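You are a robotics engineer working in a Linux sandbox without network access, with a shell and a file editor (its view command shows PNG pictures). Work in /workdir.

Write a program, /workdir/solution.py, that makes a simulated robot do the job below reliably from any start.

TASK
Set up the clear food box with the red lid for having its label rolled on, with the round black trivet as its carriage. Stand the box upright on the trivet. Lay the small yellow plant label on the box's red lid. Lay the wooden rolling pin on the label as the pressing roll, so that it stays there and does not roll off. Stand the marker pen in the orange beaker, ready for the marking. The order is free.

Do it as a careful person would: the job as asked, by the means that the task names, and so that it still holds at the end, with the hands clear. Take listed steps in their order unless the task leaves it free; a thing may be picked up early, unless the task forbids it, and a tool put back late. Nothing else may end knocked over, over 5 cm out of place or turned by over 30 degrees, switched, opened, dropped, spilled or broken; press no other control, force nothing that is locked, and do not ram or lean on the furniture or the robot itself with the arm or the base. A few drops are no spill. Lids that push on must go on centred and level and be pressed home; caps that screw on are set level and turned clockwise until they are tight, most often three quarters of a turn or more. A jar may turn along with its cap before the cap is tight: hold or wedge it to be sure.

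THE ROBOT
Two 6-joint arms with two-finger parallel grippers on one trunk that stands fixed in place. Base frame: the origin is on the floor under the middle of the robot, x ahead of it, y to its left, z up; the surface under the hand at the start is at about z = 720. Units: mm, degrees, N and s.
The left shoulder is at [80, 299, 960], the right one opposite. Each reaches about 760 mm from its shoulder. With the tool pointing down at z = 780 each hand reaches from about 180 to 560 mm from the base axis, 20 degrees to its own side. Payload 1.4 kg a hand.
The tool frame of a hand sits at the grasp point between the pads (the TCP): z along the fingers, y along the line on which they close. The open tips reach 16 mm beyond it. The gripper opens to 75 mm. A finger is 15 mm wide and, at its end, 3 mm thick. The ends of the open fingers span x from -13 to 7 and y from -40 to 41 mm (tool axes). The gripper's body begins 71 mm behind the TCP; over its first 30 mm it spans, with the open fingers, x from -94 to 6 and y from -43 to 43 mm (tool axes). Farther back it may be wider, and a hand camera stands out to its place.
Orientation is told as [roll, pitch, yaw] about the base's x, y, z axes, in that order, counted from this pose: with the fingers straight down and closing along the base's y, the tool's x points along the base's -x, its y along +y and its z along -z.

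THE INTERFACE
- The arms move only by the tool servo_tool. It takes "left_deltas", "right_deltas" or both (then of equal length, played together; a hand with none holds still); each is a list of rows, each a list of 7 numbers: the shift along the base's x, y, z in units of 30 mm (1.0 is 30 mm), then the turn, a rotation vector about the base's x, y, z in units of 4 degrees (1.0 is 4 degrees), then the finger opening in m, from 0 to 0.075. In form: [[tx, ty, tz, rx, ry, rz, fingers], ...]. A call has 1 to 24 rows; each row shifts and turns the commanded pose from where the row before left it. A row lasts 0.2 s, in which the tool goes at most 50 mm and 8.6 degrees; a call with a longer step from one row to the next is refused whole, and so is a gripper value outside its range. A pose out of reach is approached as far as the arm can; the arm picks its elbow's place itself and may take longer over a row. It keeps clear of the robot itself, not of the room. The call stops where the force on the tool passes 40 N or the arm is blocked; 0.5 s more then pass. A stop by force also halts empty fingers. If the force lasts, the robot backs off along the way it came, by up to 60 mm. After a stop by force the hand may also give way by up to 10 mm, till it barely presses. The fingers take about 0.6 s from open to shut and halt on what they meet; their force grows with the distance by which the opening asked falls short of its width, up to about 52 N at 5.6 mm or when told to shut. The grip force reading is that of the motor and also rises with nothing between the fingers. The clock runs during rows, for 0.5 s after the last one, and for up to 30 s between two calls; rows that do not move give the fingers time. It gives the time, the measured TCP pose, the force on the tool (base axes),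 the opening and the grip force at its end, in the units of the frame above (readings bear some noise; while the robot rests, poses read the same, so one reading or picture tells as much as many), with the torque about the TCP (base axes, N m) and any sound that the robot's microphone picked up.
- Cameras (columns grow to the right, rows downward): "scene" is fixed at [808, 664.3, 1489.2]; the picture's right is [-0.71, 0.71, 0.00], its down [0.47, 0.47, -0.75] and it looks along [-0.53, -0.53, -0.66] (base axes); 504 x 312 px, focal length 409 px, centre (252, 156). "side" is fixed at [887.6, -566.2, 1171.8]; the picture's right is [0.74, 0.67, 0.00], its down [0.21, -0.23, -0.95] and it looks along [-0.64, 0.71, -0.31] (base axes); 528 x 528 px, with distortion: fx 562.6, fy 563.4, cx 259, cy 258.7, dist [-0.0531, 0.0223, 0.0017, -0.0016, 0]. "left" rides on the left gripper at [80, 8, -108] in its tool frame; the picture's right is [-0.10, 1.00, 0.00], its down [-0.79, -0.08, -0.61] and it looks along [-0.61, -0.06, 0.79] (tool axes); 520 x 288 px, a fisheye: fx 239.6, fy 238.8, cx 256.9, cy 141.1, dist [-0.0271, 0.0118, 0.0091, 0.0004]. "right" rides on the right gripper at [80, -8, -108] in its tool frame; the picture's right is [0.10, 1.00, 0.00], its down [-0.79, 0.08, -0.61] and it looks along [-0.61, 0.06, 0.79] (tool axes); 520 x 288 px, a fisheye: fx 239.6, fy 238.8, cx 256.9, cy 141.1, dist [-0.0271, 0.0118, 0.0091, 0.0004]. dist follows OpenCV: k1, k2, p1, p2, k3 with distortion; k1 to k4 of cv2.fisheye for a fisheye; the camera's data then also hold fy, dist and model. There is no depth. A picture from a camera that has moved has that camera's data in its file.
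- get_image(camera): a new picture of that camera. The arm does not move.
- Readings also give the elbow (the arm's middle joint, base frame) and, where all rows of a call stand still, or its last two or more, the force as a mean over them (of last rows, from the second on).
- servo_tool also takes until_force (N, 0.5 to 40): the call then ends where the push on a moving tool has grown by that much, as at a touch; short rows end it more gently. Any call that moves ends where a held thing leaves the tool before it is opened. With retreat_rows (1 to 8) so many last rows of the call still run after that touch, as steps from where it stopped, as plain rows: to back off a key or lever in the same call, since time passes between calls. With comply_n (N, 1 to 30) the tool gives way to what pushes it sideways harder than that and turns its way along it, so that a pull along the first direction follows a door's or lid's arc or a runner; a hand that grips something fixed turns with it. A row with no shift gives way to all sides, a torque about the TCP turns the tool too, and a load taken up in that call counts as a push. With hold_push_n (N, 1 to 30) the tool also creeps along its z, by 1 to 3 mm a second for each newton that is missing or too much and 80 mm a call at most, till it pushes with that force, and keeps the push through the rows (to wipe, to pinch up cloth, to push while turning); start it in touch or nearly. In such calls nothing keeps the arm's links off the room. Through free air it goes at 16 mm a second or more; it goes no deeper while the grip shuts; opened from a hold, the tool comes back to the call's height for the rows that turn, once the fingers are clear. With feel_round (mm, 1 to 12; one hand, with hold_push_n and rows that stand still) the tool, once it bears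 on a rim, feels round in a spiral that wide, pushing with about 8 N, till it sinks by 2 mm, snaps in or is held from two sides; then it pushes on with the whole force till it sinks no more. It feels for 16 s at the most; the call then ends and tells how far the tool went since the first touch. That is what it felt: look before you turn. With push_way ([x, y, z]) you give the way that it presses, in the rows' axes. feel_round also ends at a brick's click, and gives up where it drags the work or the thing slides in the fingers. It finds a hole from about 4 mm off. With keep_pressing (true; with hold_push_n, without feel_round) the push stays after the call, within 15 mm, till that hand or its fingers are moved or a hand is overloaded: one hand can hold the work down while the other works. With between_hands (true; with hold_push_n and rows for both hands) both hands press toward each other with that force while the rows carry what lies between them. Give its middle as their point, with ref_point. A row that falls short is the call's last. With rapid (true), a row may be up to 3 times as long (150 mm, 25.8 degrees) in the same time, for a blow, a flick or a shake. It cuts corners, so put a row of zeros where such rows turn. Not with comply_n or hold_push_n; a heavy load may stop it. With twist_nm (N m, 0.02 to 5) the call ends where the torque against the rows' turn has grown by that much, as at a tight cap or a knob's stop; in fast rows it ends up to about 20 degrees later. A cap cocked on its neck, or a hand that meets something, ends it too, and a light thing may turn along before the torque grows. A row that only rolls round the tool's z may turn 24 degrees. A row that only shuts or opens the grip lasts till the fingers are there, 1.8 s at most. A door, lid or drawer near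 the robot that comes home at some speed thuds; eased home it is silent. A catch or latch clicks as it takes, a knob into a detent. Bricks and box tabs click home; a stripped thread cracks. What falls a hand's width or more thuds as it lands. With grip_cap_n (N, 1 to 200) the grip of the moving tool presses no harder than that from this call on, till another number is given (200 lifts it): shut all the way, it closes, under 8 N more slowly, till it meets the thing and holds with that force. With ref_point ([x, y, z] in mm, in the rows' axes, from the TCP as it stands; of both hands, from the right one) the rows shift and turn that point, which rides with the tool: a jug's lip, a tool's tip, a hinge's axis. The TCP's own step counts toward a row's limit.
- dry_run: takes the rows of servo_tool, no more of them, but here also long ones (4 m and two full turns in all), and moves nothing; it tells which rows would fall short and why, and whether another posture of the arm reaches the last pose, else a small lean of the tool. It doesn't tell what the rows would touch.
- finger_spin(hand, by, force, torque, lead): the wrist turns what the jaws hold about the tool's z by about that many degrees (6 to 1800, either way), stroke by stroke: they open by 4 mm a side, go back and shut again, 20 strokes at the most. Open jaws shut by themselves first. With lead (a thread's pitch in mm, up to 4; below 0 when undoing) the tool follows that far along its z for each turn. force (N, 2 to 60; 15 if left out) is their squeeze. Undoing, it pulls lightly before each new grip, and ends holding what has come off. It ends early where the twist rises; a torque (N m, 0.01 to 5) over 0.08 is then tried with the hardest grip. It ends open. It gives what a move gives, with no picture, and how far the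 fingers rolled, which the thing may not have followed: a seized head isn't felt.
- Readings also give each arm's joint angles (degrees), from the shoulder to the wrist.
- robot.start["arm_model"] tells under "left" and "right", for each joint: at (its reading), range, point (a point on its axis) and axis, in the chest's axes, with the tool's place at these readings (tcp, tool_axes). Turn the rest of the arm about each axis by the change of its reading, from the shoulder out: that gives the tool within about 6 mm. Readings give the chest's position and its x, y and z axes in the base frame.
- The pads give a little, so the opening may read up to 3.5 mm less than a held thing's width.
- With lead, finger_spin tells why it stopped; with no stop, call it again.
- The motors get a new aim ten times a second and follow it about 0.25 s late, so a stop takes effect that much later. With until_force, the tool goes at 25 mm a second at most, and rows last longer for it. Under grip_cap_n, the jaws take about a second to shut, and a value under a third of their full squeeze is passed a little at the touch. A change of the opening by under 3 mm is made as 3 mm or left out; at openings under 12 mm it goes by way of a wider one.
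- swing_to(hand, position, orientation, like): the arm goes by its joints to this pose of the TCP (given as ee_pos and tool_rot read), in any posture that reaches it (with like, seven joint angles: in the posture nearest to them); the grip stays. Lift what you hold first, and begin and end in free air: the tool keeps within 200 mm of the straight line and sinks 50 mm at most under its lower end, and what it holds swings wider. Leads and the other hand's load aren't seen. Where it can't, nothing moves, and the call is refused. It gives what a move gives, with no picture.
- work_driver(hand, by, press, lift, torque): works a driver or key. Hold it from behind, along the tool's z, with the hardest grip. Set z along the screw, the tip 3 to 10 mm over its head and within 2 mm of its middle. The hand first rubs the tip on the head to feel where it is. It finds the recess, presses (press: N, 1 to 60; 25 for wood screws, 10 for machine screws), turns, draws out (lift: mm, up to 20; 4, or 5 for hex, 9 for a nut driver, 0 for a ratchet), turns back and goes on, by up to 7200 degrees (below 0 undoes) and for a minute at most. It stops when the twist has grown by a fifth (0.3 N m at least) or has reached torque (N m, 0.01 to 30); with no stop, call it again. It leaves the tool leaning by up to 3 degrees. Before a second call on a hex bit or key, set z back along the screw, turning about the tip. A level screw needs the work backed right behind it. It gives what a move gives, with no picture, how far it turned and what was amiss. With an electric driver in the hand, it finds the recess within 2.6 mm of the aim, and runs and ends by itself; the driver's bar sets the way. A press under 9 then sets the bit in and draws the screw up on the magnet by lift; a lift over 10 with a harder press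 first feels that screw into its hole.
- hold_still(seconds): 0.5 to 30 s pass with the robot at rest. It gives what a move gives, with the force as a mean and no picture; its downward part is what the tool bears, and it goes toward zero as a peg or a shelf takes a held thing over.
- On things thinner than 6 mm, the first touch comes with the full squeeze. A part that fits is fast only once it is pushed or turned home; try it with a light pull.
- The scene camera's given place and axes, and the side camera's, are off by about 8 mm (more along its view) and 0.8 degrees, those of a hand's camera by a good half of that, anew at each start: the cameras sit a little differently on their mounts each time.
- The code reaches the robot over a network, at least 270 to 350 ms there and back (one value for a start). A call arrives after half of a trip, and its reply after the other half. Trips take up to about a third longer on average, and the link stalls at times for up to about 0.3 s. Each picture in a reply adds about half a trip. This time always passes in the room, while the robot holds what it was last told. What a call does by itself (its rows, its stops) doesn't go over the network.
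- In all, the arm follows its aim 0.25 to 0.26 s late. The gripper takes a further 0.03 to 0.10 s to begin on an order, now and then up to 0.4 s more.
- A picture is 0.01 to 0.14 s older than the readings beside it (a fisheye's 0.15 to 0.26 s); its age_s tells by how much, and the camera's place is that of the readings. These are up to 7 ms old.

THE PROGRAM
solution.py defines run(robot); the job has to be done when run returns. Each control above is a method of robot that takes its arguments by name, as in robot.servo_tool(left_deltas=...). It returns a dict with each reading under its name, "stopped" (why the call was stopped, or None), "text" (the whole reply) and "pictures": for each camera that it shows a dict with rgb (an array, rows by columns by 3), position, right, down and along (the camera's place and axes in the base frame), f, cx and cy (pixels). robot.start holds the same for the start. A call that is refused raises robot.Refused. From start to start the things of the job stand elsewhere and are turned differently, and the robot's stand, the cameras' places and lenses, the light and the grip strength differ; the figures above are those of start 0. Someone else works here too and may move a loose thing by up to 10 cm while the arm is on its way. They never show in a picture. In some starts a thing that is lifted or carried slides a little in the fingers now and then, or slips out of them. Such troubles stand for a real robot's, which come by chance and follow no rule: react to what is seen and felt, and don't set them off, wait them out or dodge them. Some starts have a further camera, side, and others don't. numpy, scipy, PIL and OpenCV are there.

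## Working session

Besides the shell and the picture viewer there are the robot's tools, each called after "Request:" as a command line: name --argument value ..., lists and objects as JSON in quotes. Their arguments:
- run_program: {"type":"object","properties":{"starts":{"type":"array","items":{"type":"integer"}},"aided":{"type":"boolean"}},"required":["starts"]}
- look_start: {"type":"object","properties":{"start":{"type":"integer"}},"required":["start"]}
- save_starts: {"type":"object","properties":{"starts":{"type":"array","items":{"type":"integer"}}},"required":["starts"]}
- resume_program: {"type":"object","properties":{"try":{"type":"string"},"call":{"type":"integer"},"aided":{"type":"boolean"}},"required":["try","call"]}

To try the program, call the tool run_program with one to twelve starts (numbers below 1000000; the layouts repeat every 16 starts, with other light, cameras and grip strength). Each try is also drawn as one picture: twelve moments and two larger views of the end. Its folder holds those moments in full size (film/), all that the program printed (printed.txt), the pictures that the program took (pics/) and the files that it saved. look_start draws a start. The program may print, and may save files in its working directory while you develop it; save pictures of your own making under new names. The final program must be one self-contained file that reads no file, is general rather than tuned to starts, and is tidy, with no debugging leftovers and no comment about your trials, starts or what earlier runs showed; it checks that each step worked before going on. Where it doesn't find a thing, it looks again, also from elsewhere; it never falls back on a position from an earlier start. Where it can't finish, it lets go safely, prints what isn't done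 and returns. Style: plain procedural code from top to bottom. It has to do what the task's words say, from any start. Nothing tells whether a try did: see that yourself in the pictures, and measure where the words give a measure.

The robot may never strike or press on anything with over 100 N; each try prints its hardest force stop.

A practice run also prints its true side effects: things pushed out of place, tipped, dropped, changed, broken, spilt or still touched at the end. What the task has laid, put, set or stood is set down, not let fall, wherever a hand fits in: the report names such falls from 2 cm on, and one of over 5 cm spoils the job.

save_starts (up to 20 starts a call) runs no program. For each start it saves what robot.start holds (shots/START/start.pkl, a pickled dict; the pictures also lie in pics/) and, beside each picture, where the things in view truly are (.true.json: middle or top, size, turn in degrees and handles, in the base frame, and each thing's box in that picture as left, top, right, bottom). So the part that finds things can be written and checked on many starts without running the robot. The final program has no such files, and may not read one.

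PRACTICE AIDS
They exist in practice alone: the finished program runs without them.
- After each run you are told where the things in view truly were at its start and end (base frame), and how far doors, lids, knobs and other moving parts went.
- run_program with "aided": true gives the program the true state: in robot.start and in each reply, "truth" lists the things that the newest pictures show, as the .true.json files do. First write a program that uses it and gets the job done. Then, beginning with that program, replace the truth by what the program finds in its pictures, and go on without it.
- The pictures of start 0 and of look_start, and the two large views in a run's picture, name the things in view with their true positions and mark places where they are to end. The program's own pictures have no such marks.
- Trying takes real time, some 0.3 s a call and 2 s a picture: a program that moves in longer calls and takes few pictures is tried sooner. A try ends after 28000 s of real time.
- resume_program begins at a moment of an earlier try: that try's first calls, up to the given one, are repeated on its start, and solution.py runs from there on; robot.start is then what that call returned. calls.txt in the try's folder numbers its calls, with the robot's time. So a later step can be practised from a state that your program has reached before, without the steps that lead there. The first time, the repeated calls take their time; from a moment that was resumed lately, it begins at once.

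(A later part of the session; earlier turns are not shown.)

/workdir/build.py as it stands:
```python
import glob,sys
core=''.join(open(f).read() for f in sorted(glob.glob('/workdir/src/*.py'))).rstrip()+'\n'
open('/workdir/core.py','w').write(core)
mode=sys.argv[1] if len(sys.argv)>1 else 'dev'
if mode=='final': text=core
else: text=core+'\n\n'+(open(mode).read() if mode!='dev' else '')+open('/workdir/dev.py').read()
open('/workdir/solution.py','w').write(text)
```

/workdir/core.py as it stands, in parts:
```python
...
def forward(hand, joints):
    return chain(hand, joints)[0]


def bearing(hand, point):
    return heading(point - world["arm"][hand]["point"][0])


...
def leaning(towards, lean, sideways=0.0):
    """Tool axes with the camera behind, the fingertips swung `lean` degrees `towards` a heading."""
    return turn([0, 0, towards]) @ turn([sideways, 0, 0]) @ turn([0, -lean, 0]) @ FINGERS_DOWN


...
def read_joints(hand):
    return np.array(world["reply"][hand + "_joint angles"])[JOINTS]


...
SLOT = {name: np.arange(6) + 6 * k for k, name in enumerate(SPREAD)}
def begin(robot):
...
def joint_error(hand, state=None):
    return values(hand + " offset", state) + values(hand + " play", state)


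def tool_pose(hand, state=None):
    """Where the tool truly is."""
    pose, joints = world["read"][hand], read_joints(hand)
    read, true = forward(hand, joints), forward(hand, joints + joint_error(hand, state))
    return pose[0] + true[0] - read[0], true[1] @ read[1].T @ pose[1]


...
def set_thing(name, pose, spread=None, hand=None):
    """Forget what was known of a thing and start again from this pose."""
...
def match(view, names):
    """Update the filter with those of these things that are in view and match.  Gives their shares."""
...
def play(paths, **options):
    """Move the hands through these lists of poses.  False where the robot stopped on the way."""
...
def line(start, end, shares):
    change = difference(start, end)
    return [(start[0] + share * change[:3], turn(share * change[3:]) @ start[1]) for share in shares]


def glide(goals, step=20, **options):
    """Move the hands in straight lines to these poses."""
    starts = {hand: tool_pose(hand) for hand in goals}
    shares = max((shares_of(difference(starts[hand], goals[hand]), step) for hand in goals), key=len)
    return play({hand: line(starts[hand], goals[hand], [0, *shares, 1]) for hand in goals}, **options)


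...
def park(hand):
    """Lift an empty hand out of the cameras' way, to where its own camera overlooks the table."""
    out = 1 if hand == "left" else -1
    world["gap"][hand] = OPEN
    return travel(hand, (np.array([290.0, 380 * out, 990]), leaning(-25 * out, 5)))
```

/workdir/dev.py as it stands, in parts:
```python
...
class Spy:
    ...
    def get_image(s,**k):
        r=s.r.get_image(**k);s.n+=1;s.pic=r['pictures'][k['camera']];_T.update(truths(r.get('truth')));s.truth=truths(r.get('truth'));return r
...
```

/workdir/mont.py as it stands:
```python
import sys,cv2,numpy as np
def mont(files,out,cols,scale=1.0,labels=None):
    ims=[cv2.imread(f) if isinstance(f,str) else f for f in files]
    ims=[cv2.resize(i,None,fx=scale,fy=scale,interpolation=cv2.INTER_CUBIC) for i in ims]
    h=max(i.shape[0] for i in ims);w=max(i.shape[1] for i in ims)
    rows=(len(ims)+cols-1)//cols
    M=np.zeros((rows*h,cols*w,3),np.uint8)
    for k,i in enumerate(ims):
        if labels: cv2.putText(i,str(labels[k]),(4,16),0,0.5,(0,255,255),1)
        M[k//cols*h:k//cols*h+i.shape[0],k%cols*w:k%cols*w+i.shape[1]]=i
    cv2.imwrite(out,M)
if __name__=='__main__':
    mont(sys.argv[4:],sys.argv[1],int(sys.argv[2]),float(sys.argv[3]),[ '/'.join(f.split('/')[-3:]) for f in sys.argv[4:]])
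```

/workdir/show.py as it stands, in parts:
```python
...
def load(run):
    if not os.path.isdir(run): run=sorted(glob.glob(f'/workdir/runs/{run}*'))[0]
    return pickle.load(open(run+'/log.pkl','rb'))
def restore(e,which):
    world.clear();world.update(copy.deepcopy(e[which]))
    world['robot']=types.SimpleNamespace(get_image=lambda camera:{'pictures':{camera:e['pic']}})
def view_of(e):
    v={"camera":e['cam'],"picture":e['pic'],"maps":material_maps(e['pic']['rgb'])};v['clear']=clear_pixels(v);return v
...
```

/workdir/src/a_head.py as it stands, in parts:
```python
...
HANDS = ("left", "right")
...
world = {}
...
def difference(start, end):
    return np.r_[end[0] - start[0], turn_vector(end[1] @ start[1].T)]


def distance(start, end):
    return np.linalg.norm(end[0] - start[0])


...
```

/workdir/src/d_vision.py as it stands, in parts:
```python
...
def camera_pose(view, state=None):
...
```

View /workdir/v/a.png

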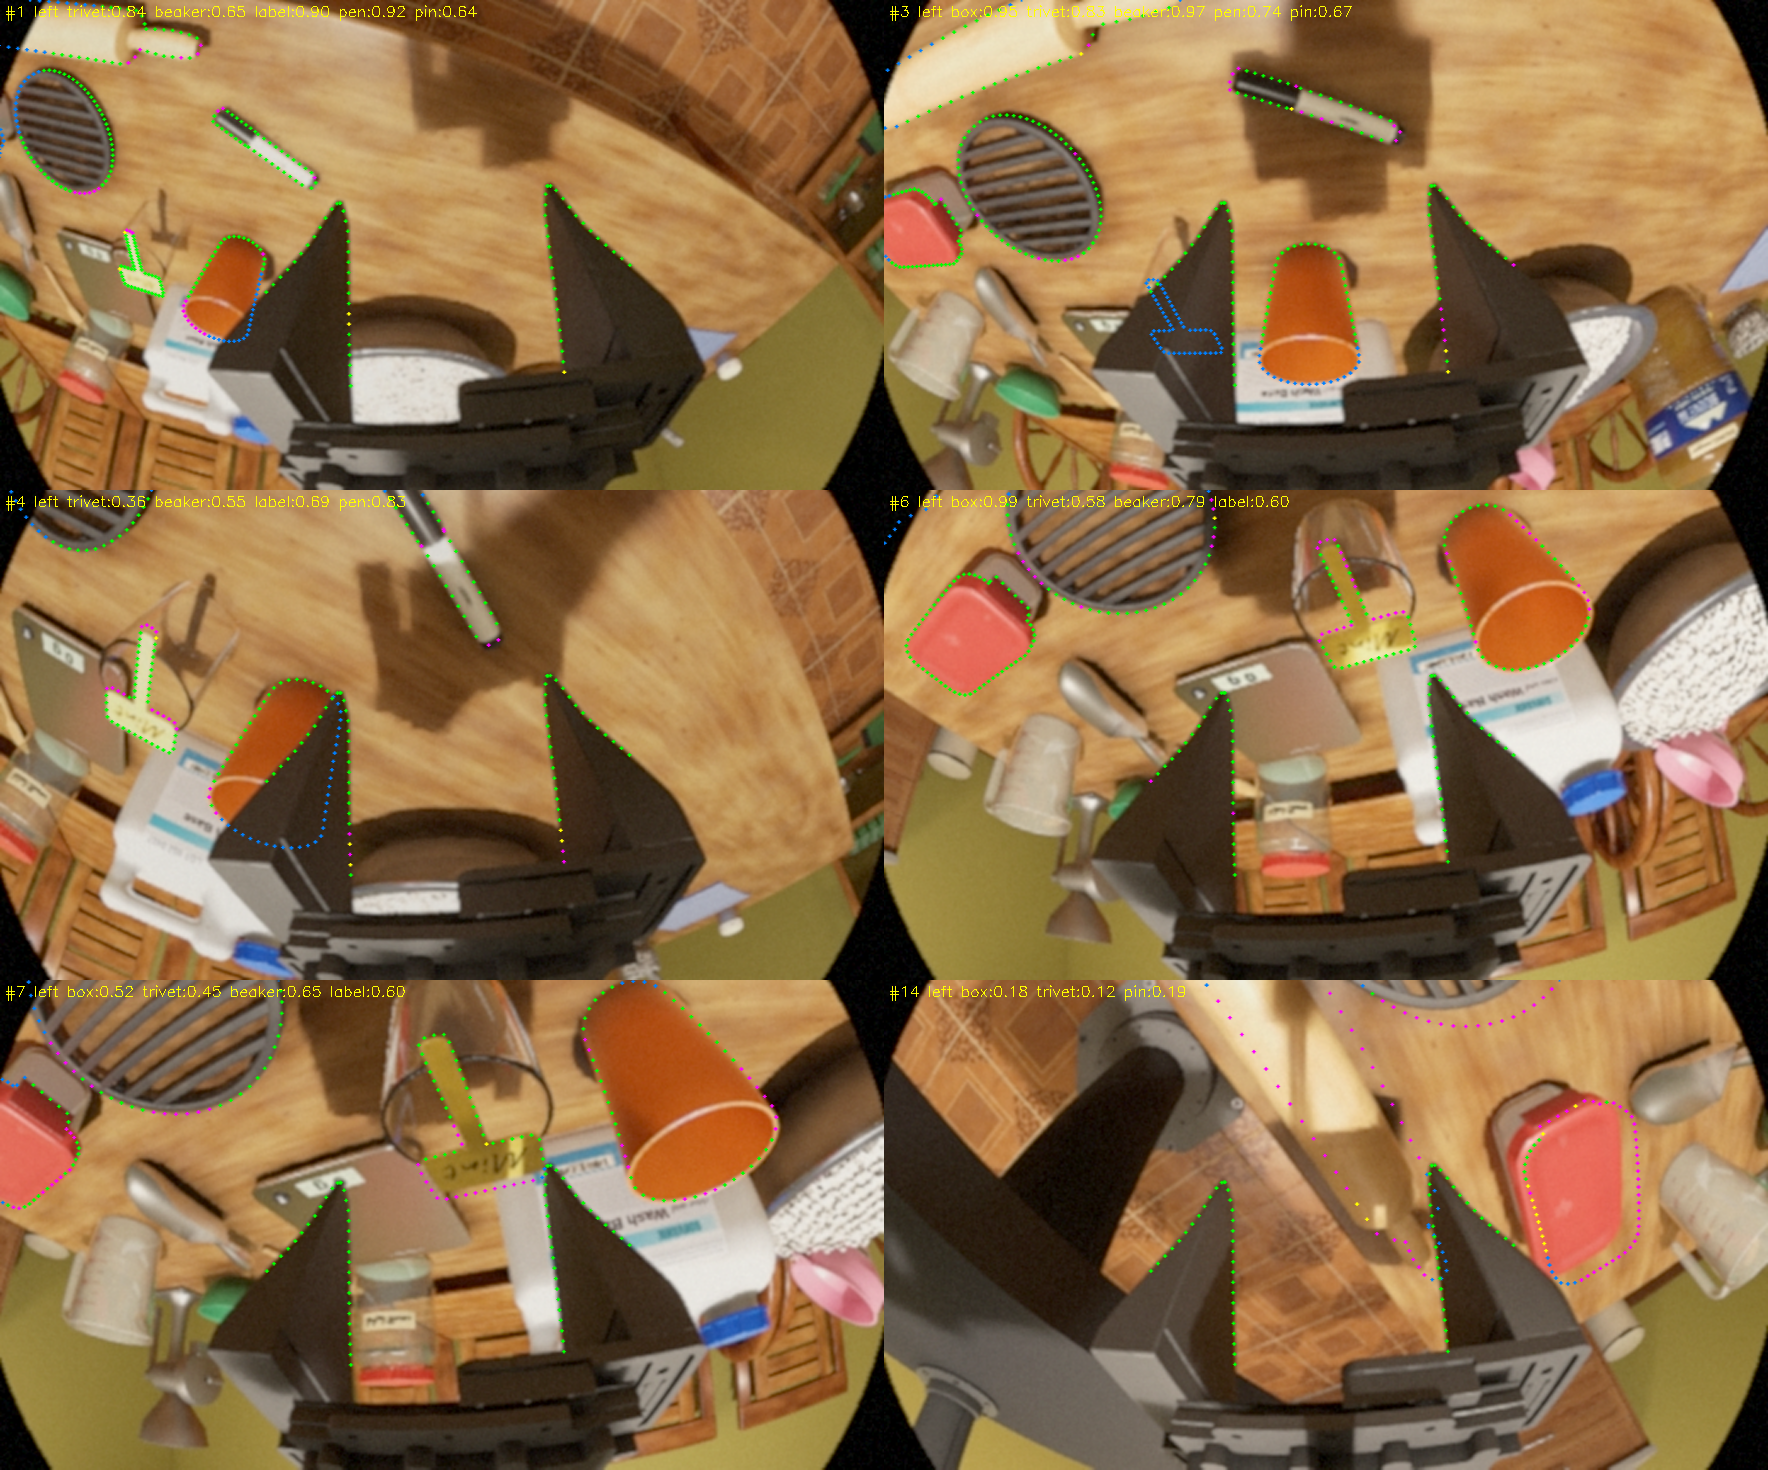

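View /workdir/v/show.png

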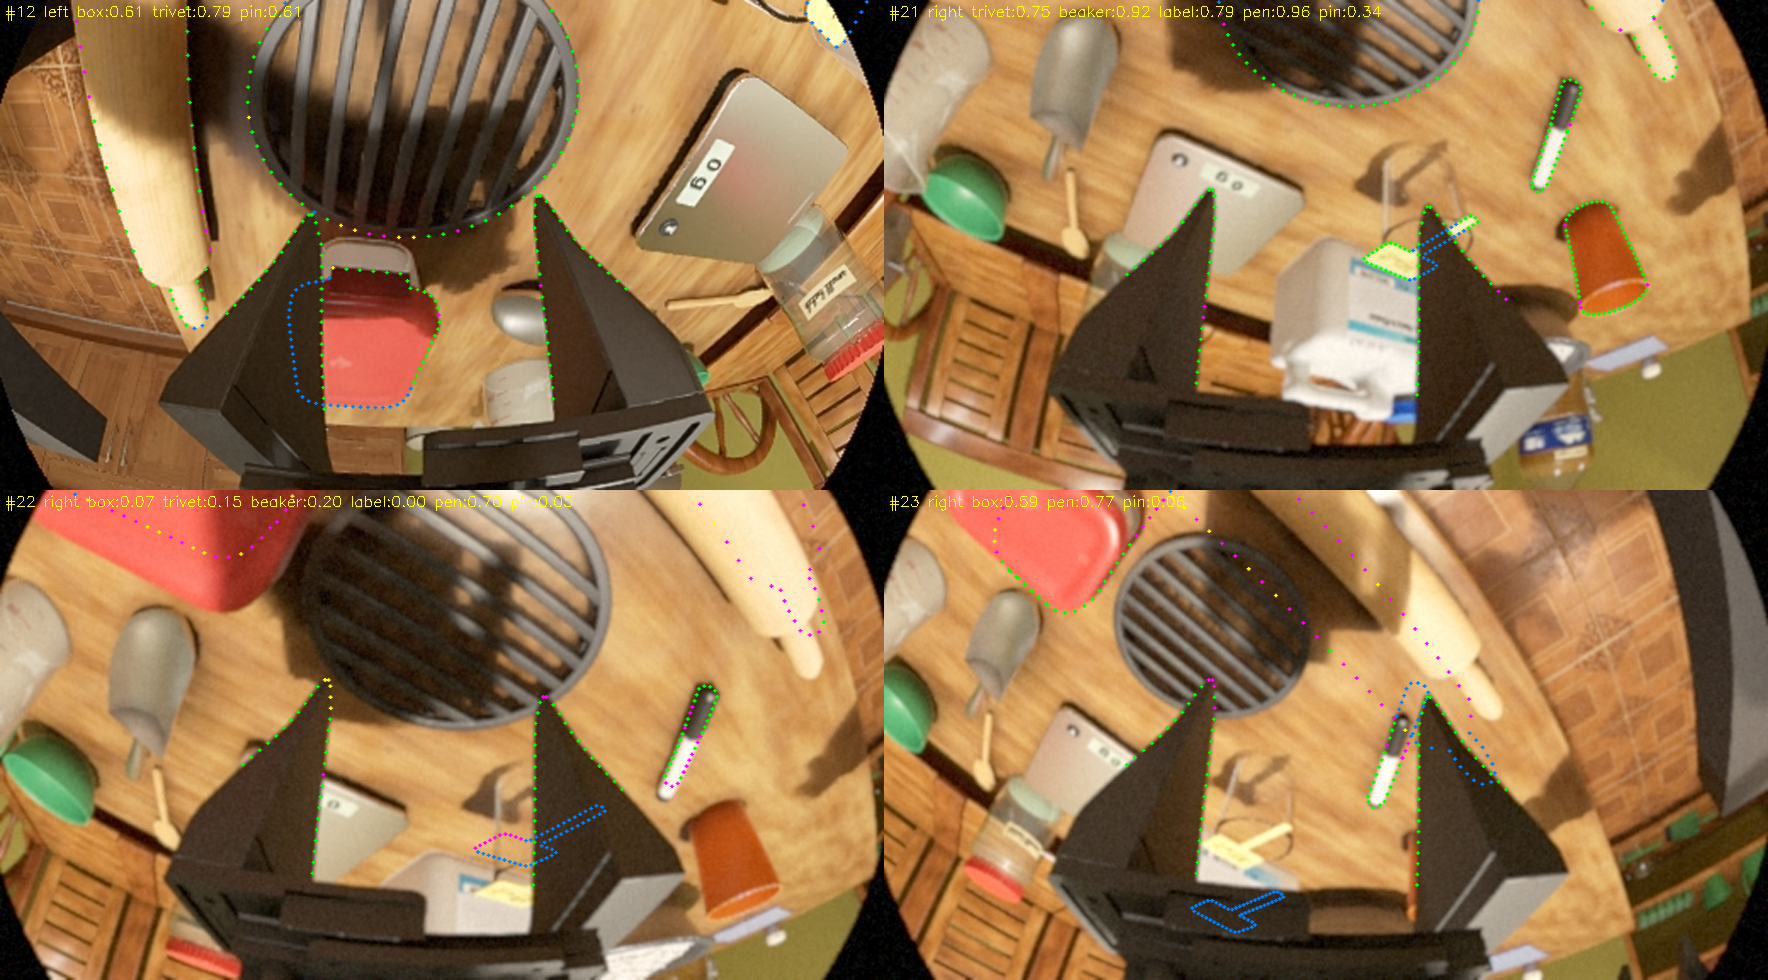

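```bash
cd /workdir && cat > perview.py <<'E'
from show import *
def solve(e):
    h=e['cam'];best=None
    for seed in range(3):
        restore(e,'after');v=view_of(e)
        if seed: world['state'][SLOT[h+' play']]+=np.array([0,0,0,5*(-1)**seed,0,0])
        for n,t in e['truth'].items():
            set_thing(n,(t[0]+[0,0,{'box':.5,'pin':-.5,'beaker':-.5}.get(n,0)],t[1]),[.4,.4,.2,.1,.1,.4])
        s=SLOT[h+' play'];world['cov'][s,:]=world['cov'][:,s]=0;world['cov'][s,s]=np.square([1,1.2,1.5,3,1.5,1.5])
        sh=match(v,sorted(e['truth']));sc=sum(a*b for k,(a,b) in sh.items() if k!='fingers')
        if best is None or sc>best[0]+.05:
            true=camera_pose(v);err=joint_error(h)
            sl=np.r_[SLOT[h+' offset'],SLOT[h+' play']];A=np.c_[np.eye(6),np.eye(6)];sd=np.sqrt(np.diag(A@world['cov'][np.ix_(sl,sl)]@A.T))
            best=(sc,err,sd,difference(world['read'][h],tool_pose(h)),read_joints(h))
    return best
def one(r):
    out=[];R=[]
    for e in load(r):
        if e['cam'] in HANDS:
            sc,err,sd,d,q=solve(e);R.append((e['cam'],sc,err,sd,d,q))
            out.append(f"{r[-4:]} #{e['n']:2d} {e['cam'][0]} {sc:.1f} age {e['pic']['age_s']:.2f} q {np.round(q).astype(int)} err {err} sd {sd} d {d}")
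    return '\n'.join(out),R
if __name__=='__main__':
    from multiprocessing import Pool
    cv2.setNumThreads(1);A=[]
    for o,R in Pool(2).imap(one,sys.argv[1:]): print(o);A.append(R)
    pickle.dump(A,open('perview.pkl','wb'))
E
python3 perview.py runs/r3_2 runs/r3_8 | cut -c1-200
```

```text
r3_2 # 1 l 4.1 age 0.21 q [-26   8  95  77  90  -1] err [-0.5  1.4 -1.2  1.7 -1.8 -0.4] sd [0.4 0.8 1.  0.8 0.4 0.6] d [-0.2 -3.  -0.1 -2.5  0.9  0.2]
r3_2 # 2 r 2.0 age 0.21 q [-26   8  94  77  90  -2] err [-0.1  2.6 -1.1  1.4  0.8  2.9] sd [0.4 1.  1.3 1.2 0.5 0.8] d [-0.5 -0.6 -5.9  0.4  2.9 -3.1]
r3_2 # 3 l 4.6 age 0.23 q [12 38 71 70 90  0] err [-1.1  1.3 -1.7  1.9 -1.3 -0.8] sd [0.1 0.5 0.9 0.7 0.2 0.3] d [-0.6  4.5 -0.8 -1.   1.7  0.2]
r3_2 # 4 l 1.8 age 0.23 q [ 8 45 66 69 90 36] err [-0.8  0.3 -0.2  0.8 -1.4 -0.9] sd [0.2 0.7 1.2 0.9 0.3 0.4] d [-2.8  2.4 -0.2 -1.3  1.1 -0.2]
r3_2 # 5 l 2.9 age 0.22 q [-10  49  48  80  90   0] err [-0.8  0.9 -0.5  0.6 -2.  -0.8] sd [0.2 0.7 1.2 0.8 0.3 0.4] d [-1.6  0.4 -4.1 -2.1  0.6 -0.1]
r3_2 # 6 l 2.5 age 0.20 q [18 55 34 75 90  0] err [-0.8  0.2 -0.1  1.5 -1.1 -0.4] sd [0.2 0.8 1.4 0.9 0.4 0.4] d [-4.4  5.9 -1.8 -0.4  1.8  0.1]
r3_2 # 7 l 1.7 age 0.20 q [16 69 24 69 90  0] err [-0.7  0.4 -0.   1.5 -1.3 -0.7] sd [0.1 0.7 1.5 0.9 0.4 0.4] d [-5.9  5.5 -4.1 -0.5  2.1 -0.4]
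r3_2 # 8 l 1.2 age 0.20 q [15 67 29 66 90 18] err [-0.5  0.6 -0.3  1.3 -0.9 -0.4] sd [0.1 0.7 1.4 0.9 0.3 0.3] d [-4.8  3.7 -4.  -0.4  1.7 -0.1]
r3_2 # 9 l 2.2 age 0.22 q [35 56 35 65 90  0] err [-1.   0.7 -0.1  1.4 -1.2 -0.8] sd [0.2 0.7 1.4 0.9 0.4 0.4] d [-0.8  8.6 -6.5  0.4  2.  -0.2]
r3_2 #10 l 2.3 age 0.21 q [35 72 19 74 90  0] err [-1.1  0.8 -0.5  2.  -1.3 -0.9] sd [0.1 0.7 1.5 0.8 0.3 0.3] d [-2.7 10.7 -5.4  0.5  2.4 -0.1]
r3_2 #11 l 1.1 age 0.23 q [ 39  71  25  73  90 -43] err [-1.   0.8 -0.7  1.8 -0.4 -0.4] sd [0.3 0.7 1.4 0.8 0.5 0.5] d [-0.5 11.1 -4.8  1.   1.7  0.5]
r3_2 #12 l 1.3 age 0.23 q [ 38  73  19  76  90 -32] err [-0.7  0.8 -0.7  2.3 -0.5 -0.8] sd [0.2 0.7 1.5 0.8 0.5 0.4] d [-3.6  9.9 -4.8  1.2  2.1 -0.1]
r3_2 #13 l 0.9 age 0.23 q [ 45  55  64  41  91 -80] err [-0.9  1.  -0.6  1.5  0.1 -0.4] sd [0.3 0.6 1.1 0.9 0.7 0.5] d [ 2.2 10.2 -7.2  1.4  1.1  0.5]
r3_2 #14 l 1.7 age 0.20 q [ 52  36  81  62  90 -79] err [-1.3  1.2 -0.7  1.4 -0.5 -1. ] sd [0.4 0.4 0.9 0.8 0.5 0.5] d [ 3.5  8.6 -5.5  1.2  1.6  0.3]
r3_2 #15 l 0.9 age 0.20 q [  52   33   93   55   90 -117] err [-1.2  0.8  0.1  0.8 -0.6 -0.6] sd [0.5 0.7 1.2 1.1 0.7 0.7] d [ 1.7  8.5 -6.2  0.9  1.5  0.6]
r3_2 #16 r 3.6 age 0.21 q [ 1 34 70 75 90  0] err [ 0.4  2.5 -3.2  3.   1.9  3.6] sd [0.2 0.6 1.1 0.9 0.3 0.4] d [ 0.  -0.4 -1.9 -2.   2.2 -3.2]
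r3_2 #17 r 4.0 age 0.20 q [14 50 45 81 90  0] err [ 0.2  2.  -2.8  2.7  2.3  3.4] sd [0.2 0.7 1.3 0.9 0.3 0.3] d [-2.3 -3.2 -3.  -2.6  1.4 -3.3]
r3_2 #18 r 3.3 age 0.21 q [14 54 53 72 90  0] err [ 0.5  2.  -3.3  3.3  2.6  3.5] sd [0.1 0.6 1.1 0.8 0.3 0.3] d [-2.5 -1.4  0.  -3.   1.2 -2.9]
r3_2 #19 r 0.9 age 0.19 q [ 19  50  64  67  90 -55] err [ 0.5  1.2 -1.8  2.4  2.9  3.2] sd [0.3 0.7 1.2 1.  0.5 0.4] d [-3.9 -4.5  1.4 -3.4  0.7 -2.6]
r3_2 #20 r 0.9 age 0.21 q [10 50 64 67 90 55] err [ 0.6  1.1 -1.3  2.   2.7  3.3] sd [0.3 0.8 1.3 1.1 0.5 0.6] d [-1.9 -2.2 -3.7 -3.1  1.2 -2.6]
r3_2 #21 r 2.8 age 0.21 q [33 55 35 69 91  1] err [-0.   1.2 -1.1  2.5  2.8  3.3] sd [0.2 0.8 1.5 0.9 0.4 0.4] d [-3.3 -9.1 -6.7 -2.6  1.3 -4.1]
r3_2 #22 r 2.5 age 0.21 q [33 68 24 73 90  1] err [0.1 2.2 0.5 4.3 2.9 3.3] sd [0.1 0.7 1.5 0.9 0.3 0.3] d [-17.  -17.5 -21.9  -5.6   4.6  -3.8]
r3_2 #23 r 2.6 age 0.21 q [46 45 59 76 90  0] err [ 0.  -0.8 -4.3  0.2  3.7  2.9] sd [0.3 0.7 1.3 0.9 0.4 0.5] d [17.7  6.4 22.1  1.  -6.  -3. ]
r3_2 #24 r 1.6 age 0.20 q [ 49  44  73  64  90 -36] err [-0.3  1.9 -1.9  2.8  3.6  2.7] sd [0.3 0.5 1.  0.8 0.4 0.5] d [  4.  -11.8  -2.   -4.4  -1.1  -2.9]
r3_8 # 1 l 3.5 age 0.23 q [-26   8  96  77  90  -1] err [-2.  -4.3  2.4 -3.6  1.3 -1.2] sd [0.5 1.  1.4 1.1 0.5 0.8] d [-3.2 13.8  7.2  3.7 -4.3  0.8]
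r3_8 # 2 r 2.2 age 0.22 q [-26   9  96  76  90  -1] err [-0.7  2.5 -1.7  1.6 -1.7 -0.3] sd [0.4 1.  1.2 1.1 0.4 0.6] d [ 1.7  1.1 -3.3  2.6  1.4 -0.4]
r3_8 # 3 l 2.9 age 0.22 q [ 0 31 82 67 90  0] err [ 0.5 -3.4  2.5 -3.1  2.   1.4] sd [0.3 0.7 1.2 1.1 0.4 0.5] d [ 3.9  2.   9.1  2.  -4.   1. ]
r3_8 # 4 l 1.7 age 0.21 q [-4 38 79 63 90 36] err [ 0.2 -2.3  0.6 -1.5  1.8  0.5] sd [0.4 0.8 1.5 1.3 0.5 0.7] d [ 6.4  3.8 11.5  2.  -3.1  0.3]
r3_8 # 5 l 1.0 age 0.24 q [ 2 56 37 60 90  1] err [ 0.1 -1.6  0.1 -1.7  0.7 -0.6] sd [0.4 0.8 1.6 1.1 1.  0.6] d [ 7.5  1.4 17.2  0.7 -3.2 -0.2]
r3_8 # 6 l 2.2 age 0.24 q [16 56 33 76 90  0] err [ 0.8 -0.9  0.  -1.1  1.7  1.4] sd [0.2 0.8 1.6 1.  0.3 0.4] d [ 4.  -4.8  8.   0.6 -2.3  1. ]
r3_8 # 7 l 1.6 age 0.23 q [15 69 27 68 90  0] err [ 0.6 -2.  -0.2 -0.8  1.3  1.7] sd [0.1 0.8 1.6 0.9 0.4 0.4] d [ 6.6 -4.7 19.6 -0.1 -3.1  1.4]
r3_8 # 8 l 1.3 age 0.23 q [13 64 33 64 90 18] err [ 0.7 -1.  -0.1  0.9  1.7  1.8] sd [0.2 0.8 1.6 1.  0.4 0.4] d [-2.1 -2.7  8.5  0.9 -0.4  1.5]
r3_8 # 9 l 1.3 age 0.22 q [34 61 26 74 90  0] err [ 0.3 -1.5  0.1 -2.6 -0.   0.9] sd [0.3 0.8 1.6 0.9 0.5 0.5] d [ 7.4 -9.6 15.6 -2.6 -3.2  0.5]
r3_8 #10 l 1.4 age 0.21 q [34 65 33 67 90  0] err [ 1.5 -1.1  1.1 -2.3  1.9  3.7] sd [0.3 0.8 1.6 1.  0.6 0.6] d [  0.2 -13.5   5.2  -0.6  -2.4   2.6]
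r3_8 #11 l 1.0 age 0.23 q [ 38  64  37  68  91 -46] err [ 1.7 -1.   0.9 -2.2  2.2  2.2] sd [0.3 0.8 1.5 1.  0.6 0.5] d [ -1.  -12.8   6.4  -0.1  -2.9   0.9]
r3_8 #12 l 1.0 age 0.23 q [ 36  73  16  77  90 -19] err [ 1.  -1.2  1.2 -3.2  0.6  1.3] sd [0.3 0.8 1.6 0.9 0.5 0.4] d [  4.6 -13.8   7.2  -1.7  -2.8   0.4]
r3_8 #13 l 0.8 age 0.23 q [ 43  57  57  49  91 -66] err [ 1.7 -1.3  4.1 -2.8  1.5  1.1] sd [0.4 0.7 1.3 1.1 0.9 0.4] d [-12.4  -4.9  -6.1   0.7  -0.8  -0.2]
r3_8 #14 l 1.3 age 0.23 q [ 50  37  80  63  90 -65] err [ 1.9 -2.2  2.7 -5.6  0.8  2.8] sd [0.5 0.5 1.1 1.  0.7 0.6] d [ -2.  -17.4   3.4  -3.6  -3.8   0.9]
r3_8 #15 l 1.1 age 0.23 q [  51   33   93   55   90 -104] err [ 1.7 -1.7  1.3 -4.3 -0.   2.6] sd [0.5 0.5 1.  0.9 0.7 0.6] d [ -1.2 -17.7   6.9  -3.7  -2.8   0.9]
r3_8 #16 r 4.8 age 0.22 q [ 3 35 70 75 90  0] err [-0.8  2.4 -3.3  2.9 -0.8 -0. ] sd [0.2 0.6 1.  0.7 0.3 0.4] d [ 0.7 -2.8 -1.   0.7  2.  -0.8]
r3_8 #17 r 3.9 age 0.22 q [16 48 49 76 90  0] err [-0.9  2.2 -3.1  2.9 -0.5 -0.1] sd [0.2 0.7 1.2 0.8 0.3 0.3] d [-0.5 -5.8 -3.2 -0.1  2.  -0.7]
r3_8 #18 r 3.6 age 0.21 q [16 56 52 72 90  0] err [-0.9  2.4 -3.7  3.3 -0.4 -0.1] sd [0.1 0.6 1.  0.7 0.3 0.3] d [ 0.  -6.3 -1.4 -0.2  1.9 -0.8]
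r3_8 #19 r 1.1 age 0.21 q [ 21  51  62  68  90 -55] err [-1.3  1.6 -2.4  2.2 -0.4 -0.2] sd [0.3 0.7 1.2 0.9 0.4 0.4] d [ 1.4 -9.3 -2.2 -0.2  1.5 -1.2]
r3_8 #20 r 0.8 age 0.20 q [12 51 62 68 90 55] err [-0.7  2.1 -3.3  3.2 -1.  -0.3] sd [0.3 0.8 1.4 1.1 0.6 0.5] d [-0.9 -3.2 -0.7  0.6  2.2 -0.4]
r3_8 #21 r 2.2 age 0.22 q [34 63 19 77 90  0] err [-1.3  2.6 -2.7  3.2 -0.6 -1. ] sd [0.3 0.8 1.6 0.9 0.5 0.4] d [ -0.5 -13.8 -12.5  -1.5   2.7  -0.2]
r3_8 #22 r 1.9 age 0.19 q [34 68 27 70 90  0] err [-1.3  2.2 -2.8  3.1 -0.3 -0.7] sd [0.2 0.8 1.5 0.9 0.4 0.3] d [  0.4 -13.9  -7.1  -1.3   2.1  -0.6]
r3_8 #23 r 1.5 age 0.21 q [47 49 54 77 90  0] err [-1.6  2.2 -2.5  2.8 -0.1 -1.2] sd [0.3 0.7 1.3 1.  0.4 0.6] d [  6.3 -11.4  -4.1  -1.7   1.8  -0.4]
r3_8 #24 r 1.9 age 0.20 q [ 51  49  67  66  90 -36] err [-2.   2.1 -2.4  2.9 -0.2 -1.4] sd [0.3 0.4 0.8 0.8 0.5 0.6] d [  8.4 -13.6  -4.6  -1.9   2.   -0.7]
```

```bash
cd /workdir && python3 - <<'E'
from show import *
for r in ('runs/r3_2','runs/r3_8'):
  for e in load(r):
    h=e['cam']
    if h in HANDS and (r[-1]=='2')==(h=='right'):
        R=e['after']['reply'];restore(e,'after');print(r[-1],e['n'],h,R['clock'],difference(e['before']['read'][h],e['after']['read'][h]),'fk',difference(e['before']['read'][h],forward(h,read_joints(h))),'F',R[h+'_ft_force'],R.get(h+'_mean force'),R[h+'_ft_torque'],R['stopped'])
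E
tail -30 runs/003_start2/calls.txt | cut -c1-220; cat runs/003_start2/printed.txt | head
```

```text
2 2 right 3.1 [ 0.   0.5 -0.3  0.  -0.  -0.1] fk [ 0.1 -0.7 -0.  -0.   0.  -0. ] F [-0.9, -0.7, 1.3] [-1.02, -0.5, 1.76] [0.01, 0.04, 0.01] None
2 16 right 51.3 [-0.2  0.  -0.   0.  -0.  -0. ] fk [ 0.2 -0.5 -0.2  0.   0.  -0.1] F [-5.8, -0.6, -0.9] [-6.95, -0.06, -1.8] [0.04, -0.03, -0.03] None
2 17 right 53.9 [-0.5 -0.4 -0.2 -0.   0.  -0.1] fk [ 0.  -0.1  0.3  0.   0.  -0. ] F [-8.0, -2.7, -1.7] [-9.45, -2.4, -2.67] [-0.01, -0.05, -0.06] None
2 18 right 56.2 [-0.1 -1.  -0.6 -0.   0.  -0.1] fk [-0.   0.  -0.1 -0.   0.  -0. ] F [1.5, -0.2, 1.8] [0.9, 0.26, 1.44] [-0.04, 0.03, -0.01] None
2 19 right 60.0 [-0.1 -2.  -0.3 -0.   0.  -0. ] fk [-0.2 -0.1 -0.1 -0.   0.  -0. ] F [2.7, 0.4, -0.9] [4.15, 0.93, -0.58] [0.03, 0.01, -0.02] None
2 20 right 65.7 [ 0.9  0.8 -0.2 -0.1  0.   0. ] fk [ 0.2 -0.4 -0.  -0.  -0.  -0. ] F [5.6, 1.7, 0.2] [7.47, 2.01, -0.01] [-0.02, 0.06, 0.03] None
2 21 right 70.3 [-0.4 -1.  -0.8  0.   0.1 -0. ] fk [-0.  -0.2  0.1  0.   0.   0.1] F [-10.2, -7.4, -4.1] [-10.31, -6.77, -3.82] [0.02, -0.08, -0.04] None
2 22 right 72.3 [-3.1 -2.7 -3.7 -0.5  0.8 -0. ] fk [ 0.1  0.  -0.1 -0.  -0.  -0. ] F [-1.6, -2.6, 0.4] None [0.03, -0.08, -0.04] None
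2 23 right 75.2 [ 0.  -0.7 -0.5  0.1 -0.1 -0.1] fk [-0.2 -0.2  0.4 -0.   0.  -0. ] F [7.6, 7.2, 1.6] [8.21, 7.83, 1.28] [-0.03, 0.04, 0.04] None
2 24 right 78.3 [ 0.  -2.7 -0.2 -0.   0.1 -0. ] fk [ 0.4 -0.7  0.6 -0.   0.  -0. ] F [2.1, 1.4, -0.1] [1.67, 0.98, -0.77] [-0.02, -0.04, -0.03] None
8 1 left 2.9 [ 0.1 -0.   0.   0.1 -0.   0.1] fk [-0.   0.  -0.2  0.1  0.  -0. ] F [-3.0, -1.8, -1.2] [-3.86, -2.3, -2.13] [0.02, 0.07, 0.01] None
8 3 left 7.2 [-0.2 -0.2  0.4 -0.  -0.   0. ] fk [-0.   0.3  0.3  0.   0.  -0. ] F [-4.7, 1.1, -0.7] [-5.53, 0.13, -1.31] [0.0, 0.05, 0.01] None
8 4 left 10.4 [ 0.2 -0.3 -0.1  0.  -0.1  0. ] fk [ 0.  -0.6 -0.  -0.  -0.1  0. ] F [-0.7, -0.7, 1.1] [0.02, -0.43, 0.85] [-0.01, 0.02, -0.02] None
8 5 left 14.2 [-1.6 -0.1 -2.4 -0.1  0.5 -0. ] fk [ 0.1 -0.1  0.1 -0.  -0.  -0. ] F [8.5, -0.5, 3.2] [6.42, 0.03, 1.73] [-0.02, 0.07, 0.02] None
8 6 left 16.9 [-0.8 -0.1 -0.2 -0.   0.1  0. ] fk [-0.3  0.2 -0.5 -0.   0.1 -0. ] F [5.9, -1.8, 1.8] [5.03, -1.71, 1.26] [0.03, -0.01, 0.01] None
8 7 left 19.4 [-0.  -0.2  0.2 -0.1 -0.1  0. ] fk [ 0.1  0.7  0.3  0.1 -0.   0. ] F [12.6, -3.2, 1.2] [6.45, -2.2, 0.23] [0.04, 0.09, 0.01] None
8 8 left 22.0 [-0.3 -0.2  0.4 -0.   0.1  0.1] fk [ 0.1  0.5 -0.2  0.1  0.   0.1] F [-11.6, 2.0, -1.3] [-5.62, 0.5, -0.99] [0.03, -0.06, 0.01] None
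8 9 left 25.2 [ 0.6 -0.9  0.2 -0.3 -0.2 -0. ] fk [ 0.4  0.3 -0.3  0.  -0.   0. ] F [8.8, -5.9, 1.0] [0.44, -0.79, 0.46] [0.05, 0.1, -0.01] None
8 10 left 27.7 [-0.6 -0.1  0.  -0.1  0.   0. ] fk [ 0.1  0.5 -0.2  0.  -0.   0. ] F [-1.7, 0.2, 0.0] [-2.3, 1.26, -0.3] [0.01, 0.03, 0.02] None
8 11 left 31.3 [ 0.8 -0.2  2.1 -0.3 -0.3  0. ] fk [ 0.   0.3 -0.3 -0.   0.1  0.1] F [-8.7, 6.7, -2.2] [-1.33, 1.53, -1.34] [-0.05, -0.05, 0.02] None
8 12 left 34.3 [-4.1  3.4 -6.4  0.7  1.2  0.1] fk [ 0.   0.  -0.3 -0.  -0.   0.1] F [-3.2, 2.8, 2.2] None [-0.05, -0.02, -0.08] None
8 13 left 38.1 [-1.   1.2  0.   0.   0.1  0. ] fk [-0.3  0.2 -0.5  0.1  0.   0. ] F [-3.4, 4.1, -1.4] [-0.38, 1.2, -1.01] [-0.01, 0.02, 0.03] None
8 14 left 41.1 [-0.5  1.4  0.   0.   0.1  0. ] fk [ 0.1 -0.1  0.2 -0.   0.   0. ] F [3.7, -3.7, 0.3] [4.94, -5.37, 0.04] [0.03, -0.06, -0.06] None
8 15 left 44.3 [-0.2  1.7  0.2  0.   0.1  0. ] fk [-0.6 -0.   0.1 -0.   0.1  0. ] F [3.3, -3.5, 0.0] [3.57, -4.15, -0.21] [0.01, 0.02, 0.04] None
21 31.5 s servo_tool
22 31.9 s get_image
23 33.5 s servo_tool
24 33.9 s get_image
25 37.3 s servo_tool
26 37.7 s get_image
27 40.3 s servo_tool
28 40.6 s get_image
29 43.4 s servo_tool
30 43.8 s get_image
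31 48.7 s servo_tool
32 51.3 s servo_tool
33 51.6 s get_image
34 53.9 s servo_tool
35 54.2 s get_image
36 56.2 s servo_tool
37 56.5 s get_image
38 60.0 s servo_tool
39 60.3 s get_image
40 65.7 s servo_tool
41 66.0 s get_image
42 70.3 s servo_tool
43 70.6 s get_image
44 72.3 s servo_tool
45 72.6 s get_image
46 75.2 s servo_tool
47 75.5 s get_image
48 78.3 s servo_tool
49 78.7 s get_image
50 83.5 s servo_tool
```

```bash
cd /workdir && cat > x_vib.py <<'E'
def run(robot):
    begin(robot)
    for hand in HANDS: park(hand)
    R=[]
    def burst(h,tag):
        S=[]
        for k in range(9):
            r=robot.r.get_image(camera=h);p=r['pictures'][h];S.append((p['rgb'],p['position'],p['age_s'],r.get('clock')))
        R.append((tag,S))
    for h,y in (("right",-12),("left",4)):
        for smooth in (0,1):
            for p,lean in (([500,y,930],27),([500,y,850],15),([350,y,900],0)):
                p=np.array(p,float);goal=(p,leaning(bearing(h,p),lean))
                if smooth or p[2]==930: glide({h:goal},step=35)
                else:
                    s=tool_pose(h);n=int(np.ceil(max(distance(s,goal)/30,np.linalg.norm(difference(s,goal)[3:])/6)))
                    play({h:line(s,goal,[*np.linspace(0,1,n+1),1,1])})
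                burst(h,(h,smooth,p))
        park(h)
    pickle.dump(R,open('vib.pkl','wb'))
E
python3 build.py x_vib.py
```

```text
(no output)
```

Request:
run_program --starts '[2,8]'

```text
start 2: the program ran to its end; ended at 102 s after 124 calls; force stops 0; side effects: none; picture: runs/007_start2/film.png
truly, at the start (base frame, mm): food box middle [490.0, -192.0, 750.0], turned -90.0 degrees; trivet middle [500.0, -12.0, 729.0], turned -90.0 degrees; plant label middle [600.0, 148.0, 813.0], turned -90.0 degrees; lid middle [490.0, -192.0, 779.0], turned -90.0 degrees; rolling pin middle [350.0, -2.0, 748.0], turned -90.0 degrees; marker pen middle [477.0, 216.0, 729.0], turned -138.0 degrees; orange beaker middle [514.0, 380.0, 778.0], turned -119.0 degrees; tumbler middle [600.0, 148.0, 766.0], turned -90.0 degrees
truly, at the end (base frame, mm): food box middle [490.0, -192.0, 750.0], turned -90.0 degrees; trivet middle [500.0, -12.0, 729.0], turned -90.0 degrees; plant label middle [600.0, 148.0, 813.0], turned -90.0 degrees; lid middle [490.0, -192.0, 779.0], turned -90.0 degrees; rolling pin middle [350.0, -2.0, 748.0], turned -90.0 degrees; marker pen middle [477.0, 216.0, 729.0], turned -138.0 degrees; orange beaker middle [514.0, 380.0, 778.0], turned -119.0 degrees
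truly, parts that move: kitchen scale tare button slides from 0 (shut) to 2 (open) mm: -0 at the start, -0 to -0 on the way, -0 at the end

start 8: the program ran to its end; ended at 106 s after 124 calls; force stops 0; side effects: none; picture: runs/007_start8/film.png
truly, at the start (base frame, mm): food box middle [490.0, -176.0, 750.0], turned -90.0 degrees; trivet middle [500.0, 4.0, 729.0], turned -90.0 degrees; plant label middle [600.0, 164.0, 813.0], turned -90.0 degrees; lid middle [490.0, -176.0, 779.0], turned -90.0 degrees; rolling pin middle [350.0, 14.0, 748.0], turned -90.0 degrees; marker pen middle [455.0, 304.0, 729.0], turned -116.0 degrees; orange beaker middle [638.0, 279.0, 778.0], turned 176.0 degrees; measuring jug middle [700.0, -337.0, 792.0], turned -110.0 degrees; hand scoop middle [715.0, -171.0, 741.0], turned -4.0 degrees; tumbler middle [600.0, 164.0, 766.0], turned -90.0 degrees; kitchen scale tare button middle [714.0, -41.0, 739.0], slid to -0.0 (shut 0.0, open 2.0)
truly, at the end (base frame, mm): food box middle [490.0, -176.0, 750.0], turned -90.0 degrees; trivet middle [500.0, 4.0, 729.0], turned -90.0 degrees; plant label middle [600.0, 164.0, 813.0], turned -90.0 degrees; lid middle [490.0, -176.0, 779.0], turned -90.0 degrees; rolling pin middle [350.0, 14.0, 748.0], turned -90.0 degrees; marker pen middle [455.0, 304.0, 729.0], turned -116.0 degrees; orange beaker middle [638.0, 279.0, 778.0], turned 176.0 degrees
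truly, parts that move: kitchen scale tare button slides from 0 (shut) to 2 (open) mm: -0 at the start, -0 to -0 on the way, -0 at the end
```

```bash
cd /workdir && cat > vib.py <<'E'
from show import *
for r in sys.argv[1:]:
    print(r)
    for tag,S in pickle.load(open(r+'/vib.pkl','rb')):
        g=[cv2.cvtColor(s[0],cv2.COLOR_RGB2GRAY) for s in S]
        pts=cv2.goodFeaturesToTrack(g[-1][:110,100:420],60,.02,8)+np.float32([100,0])
        sh=[np.median((cv2.calcOpticalFlowPyrLK(g[-1],x,pts,None,winSize=(31,31),maxLevel=4)[0]-pts)[:,0],0) for x in g[:-1]]
        print(tag,'\n    du',np.array(sh)[:,0],'dv',np.array(sh)[:,1],'read',np.array([np.linalg.norm(s[1]-S[-1][1]) for s in S[:-1]]))
E
python3 vib.py runs/007_start2 runs/007_start8; head -16 runs/007_start2/calls.txt
```

```text
runs/007_start2
('right', 0, array([500., -12., 930.])) 
    du [ 0.  -0.   0.1  0.  -0.  -0.1 -0.  -0.1] dv [ 0.1  0.   0.1  0.1  0.  -0.  -0.  -0. ] read [0.1 0.1 0.1 0.1 0.1 0.1 0.  0. ]
('right', 0, array([500., -12., 850.])) 
    du [ 0.   0.1  0.1  0.   0.   0.  -0.1 -0.1] dv [ 0.2  0.1  0.   0.   0.  -0.  -0.  -0. ] read [0.2 0.2 0.1 0.1 0.1 0.1 0.  0. ]
('right', 0, array([350., -12., 900.])) 
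    du [-0. -0. -0. -0. -0.  0. -0.  0.] dv [ 0.1  0.1  0.1  0.1  0.   0.   0.  -0. ] read [0.1 0.1 0.1 0.1 0.1 0.  0.  0. ]
('right', 1, array([500., -12., 930.])) 
    du [-0.1  0.1  0.  -0.1  0.1  0.2  0.1  0. ] dv [0.1 0.3 0.2 0.  0.2 0.3 0.2 0.1] read [0.2 0.2 0.2 0.1 0.1 0.1 0.1 0. ]
('right', 1, array([500., -12., 850.])) 
    du [-0.1 -0.1 -0.1  0.   0.1  0.1  0.   0.1] dv [0.3 0.3 0.2 0.2 0.2 0.2 0.1 0.1] read [0.2 0.2 0.2 0.2 0.2 0.1 0.1 0. ]
('right', 1, array([350., -12., 900.])) 
    du [ 0.1 -0.   0.  -0.   0.1  0.   0.  -0. ] dv [ 0.  0. -0.  0. -0.  0.  0.  0.] read [0.2 0.2 0.2 0.2 0.2 0.1 0.  0. ]
('left', 0, array([500.,   4., 930.])) 
    du [-0.1 -0.1 -0.1 -0.1 -0.1 -0.1 -0.1 -0. ] dv [0.1 0.1 0.1 0.1 0.1 0.  0.  0. ] read [0.2 0.1 0.1 0.1 0.1 0.1 0.  0. ]
('left', 0, array([500.,   4., 850.])) 
    du [-0.2 -0.1 -0.1 -0.1 -0.1 -0.1 -0.  -0. ] dv [0.2 0.2 0.1 0.2 0.1 0.1 0.  0. ] read [0.1 0.1 0.1 0.1 0.1 0.  0.  0. ]
('left', 0, array([350.,   4., 900.])) 
    du [ 0.1  0.   0.  -0.  -0.1 -0.1  0.1 -0.1] dv [0.1 0.1 0.1 0.1 0.1 0.1 0.  0. ] read [0.2 0.2 0.2 0.1 0.1 0.1 0.1 0.1]
('left', 1, array([500.,   4., 930.])) 
    du [ 0.1  0.1  0.   0.1  0.   0.  -0.  -0. ] dv [ 0.1  0.1  0.   0.   0.   0.  -0.  -0. ] read [0.2 0.1 0.1 0.1 0.1 0.1 0.1 0. ]
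('left', 1, array([500.,   4., 850.])) 
    du [ 0.2  0.1  0.1  0.   0.   0.  -0.   0. ] dv [ 0.   0.1  0.  -0.1 -0.   0.  -0.1  0. ] read [0.1 0.1 0.  0.  0.  0.  0.  0. ]
('left', 1, array([350.,   4., 900.])) 
    du [-0.  -0.1  0.1 -0.1 -0.1 -0.1  0.  -0.1] dv [-0.1 -0.  -0.2 -0.  -0.   0.1 -0.   0.1] read [0.1 0.1 0.1 0.1 0.1 0.1 0.1 0.1]
runs/007_start8
('right', 0, array([500., -12., 930.])) 
    du [-0.   0.1 -0.   0.1  0.   0.1  0.  -0. ] dv [-0.1  0.  -0.   0.   0.   0.1 -0.  -0. ] read [0.3 0.2 0.2 0.2 0.2 0.1 0.1 0.1]
('right', 0, array([500., -12., 850.])) 
    du [0.  0.2 0.1 0.1 0.1 0.1 0.1 0.1] dv [0.  0.1 0.1 0.1 0.  0.1 0.  0. ] read [0.2 0.2 0.2 0.1 0.1 0.1 0.1 0.1]
('right', 0, array([350., -12., 900.])) 
    du [ 0.1  0.1  0.1  0.   0.  -0.   0.   0.1] dv [-0.  -0.  -0.  -0.  -0.  -0.1  0.   0. ] read [0.2 0.2 0.1 0.1 0.1 0.1 0.  0. ]
('right', 1, array([500., -12., 930.])) 
    du [-0.2 -0.2 -0.2 -0.1 -0.2 -0.1 -0.   0. ] dv [ 0. -0.  0.  0. -0. -0.  0.  0.] read [0.1 0.1 0.1 0.1 0.1 0.1 0.1 0.1]
('right', 1, array([500., -12., 850.])) 
    du [-0.2 -0.1  0.1 -0.2 -0.   0.1 -0.1 -0.1] dv [ 0.1  0.1  0.4  0.1  0.2  0.3  0.  -0.1] read [0.1 0.1 0.1 0.1 0.  0.  0.  0. ]
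('right', 1, array([350., -12., 900.])) 
    du [ 0.1  0.1  0.1  0.1  0.   0.   0.1 -0. ] dv [0.  0.1 0.  0.1 0.  0.  0.  0. ] read [0.2 0.2 0.2 0.1 0.1 0.  0.  0. ]
('left', 0, array([500.,   4., 930.])) 
    du [-0.1 -0.1 -0.  -0.1 -0.1 -0.  -0.   0. ] dv [ 0.1  0.2  0.1  0.1  0.1  0.1  0.  -0. ] read [0.2 0.2 0.1 0.1 0.1 0.1 0.  0. ]
('left', 0, array([500.,   4., 850.])) 
    du [-2.8 -1.  -0.2 -0.1 -0.1 -0.1 -0.1 -0. ] dv [-37.7 -11.   -0.   -0.2   0.    0.1   0.1  -0. ] read [1.8 0.7 0.2 0.1 0.1 0.1 0.1 0.1]
('left', 0, array([350.,   4., 900.])) 
    du [1.3 0.1 0.2 0.1 0.  0.2 0.1 0. ] dv [16.5  1.6  0.2  0.3  0.2  0.  -0.   0. ] read [1.9 0.3 0.2 0.2 0.2 0.1 0.1 0. ]
('left', 1, array([500.,   4., 930.])) 
    du [ 0.1  0.1  0.1  0.1 -0.   0.   0.   0. ] dv [0.7 0.7 0.7 0.3 0.3 0.2 0.2 0.1] read [0.4 0.3 0.3 0.3 0.2 0.2 0.1 0. ]
('left', 1, array([500.,   4., 850.])) 
    du [-0.8  0.1  0.1  0.1  0.1  0.   0.   0. ] dv [-11.9  -0.4  -0.3  -0.3  -0.2  -0.2  -0.1  -0.1] read [2.3 0.3 0.2 0.2 0.2 0.1 0.1 0.1]
('left', 1, array([350.,   4., 900.])) 
    du [ 0.2  0.1 -0.  -0.   0.1  0.2  0.1 -0.1] dv [6.1 0.4 0.4 0.3 0.2 0.1 0.1 0.2] read [1.8 0.4 0.3 0.2 0.2 0.1 0.1 0.1]
1 3.3 s servo_tool
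2 5.8 s servo_tool
3 10.6 s servo_tool
4 11.0 s get_image
5 11.5 s get_image
6 11.9 s get_image
7 12.4 s get_image
8 13.0 s get_image
9 13.4 s get_image
10 13.9 s get_image
11 14.4 s get_image
12 14.9 s get_image
13 16.9 s servo_tool
14 17.3 s get_image
15 17.8 s get_image
16 18.2 s get_image
```

```bash
cd /workdir && cat > x_vib.py <<'E'
def run(robot):
    begin(robot)
    for hand in HANDS: park(hand)
    R=[]
    def burst(h,tag):
        S=[];w=world['reply']
        for k in range(4):
            r=robot.r.get_image(camera=h);p=r['pictures'][h];S.append((p['rgb'],p['position'],p['age_s'],r.get('clock')))
        R.append(((tag,read_joints(h).round(),w[h+'_ft_force']),S))
    h,y="left",4
    for step,add in ((35,0),(20,0),(10,0),(35,15),(20,15)):
        for p,lean in (([500,y,930],27),([500,y,850],15),([350,y,900],0)):
            p=np.array(p,float);goal=(p,leaning(bearing(h,p),lean+add))
            glide({h:goal},step=35 if p[2]==930 else step)
            if p[2]==930: robot.hold_still(seconds=2)
            else: burst(h,(step,add,p))
    pickle.dump(R,open('vib.pkl','wb'))
E
python3 build.py x_vib.py
```

```text
(no output)
```

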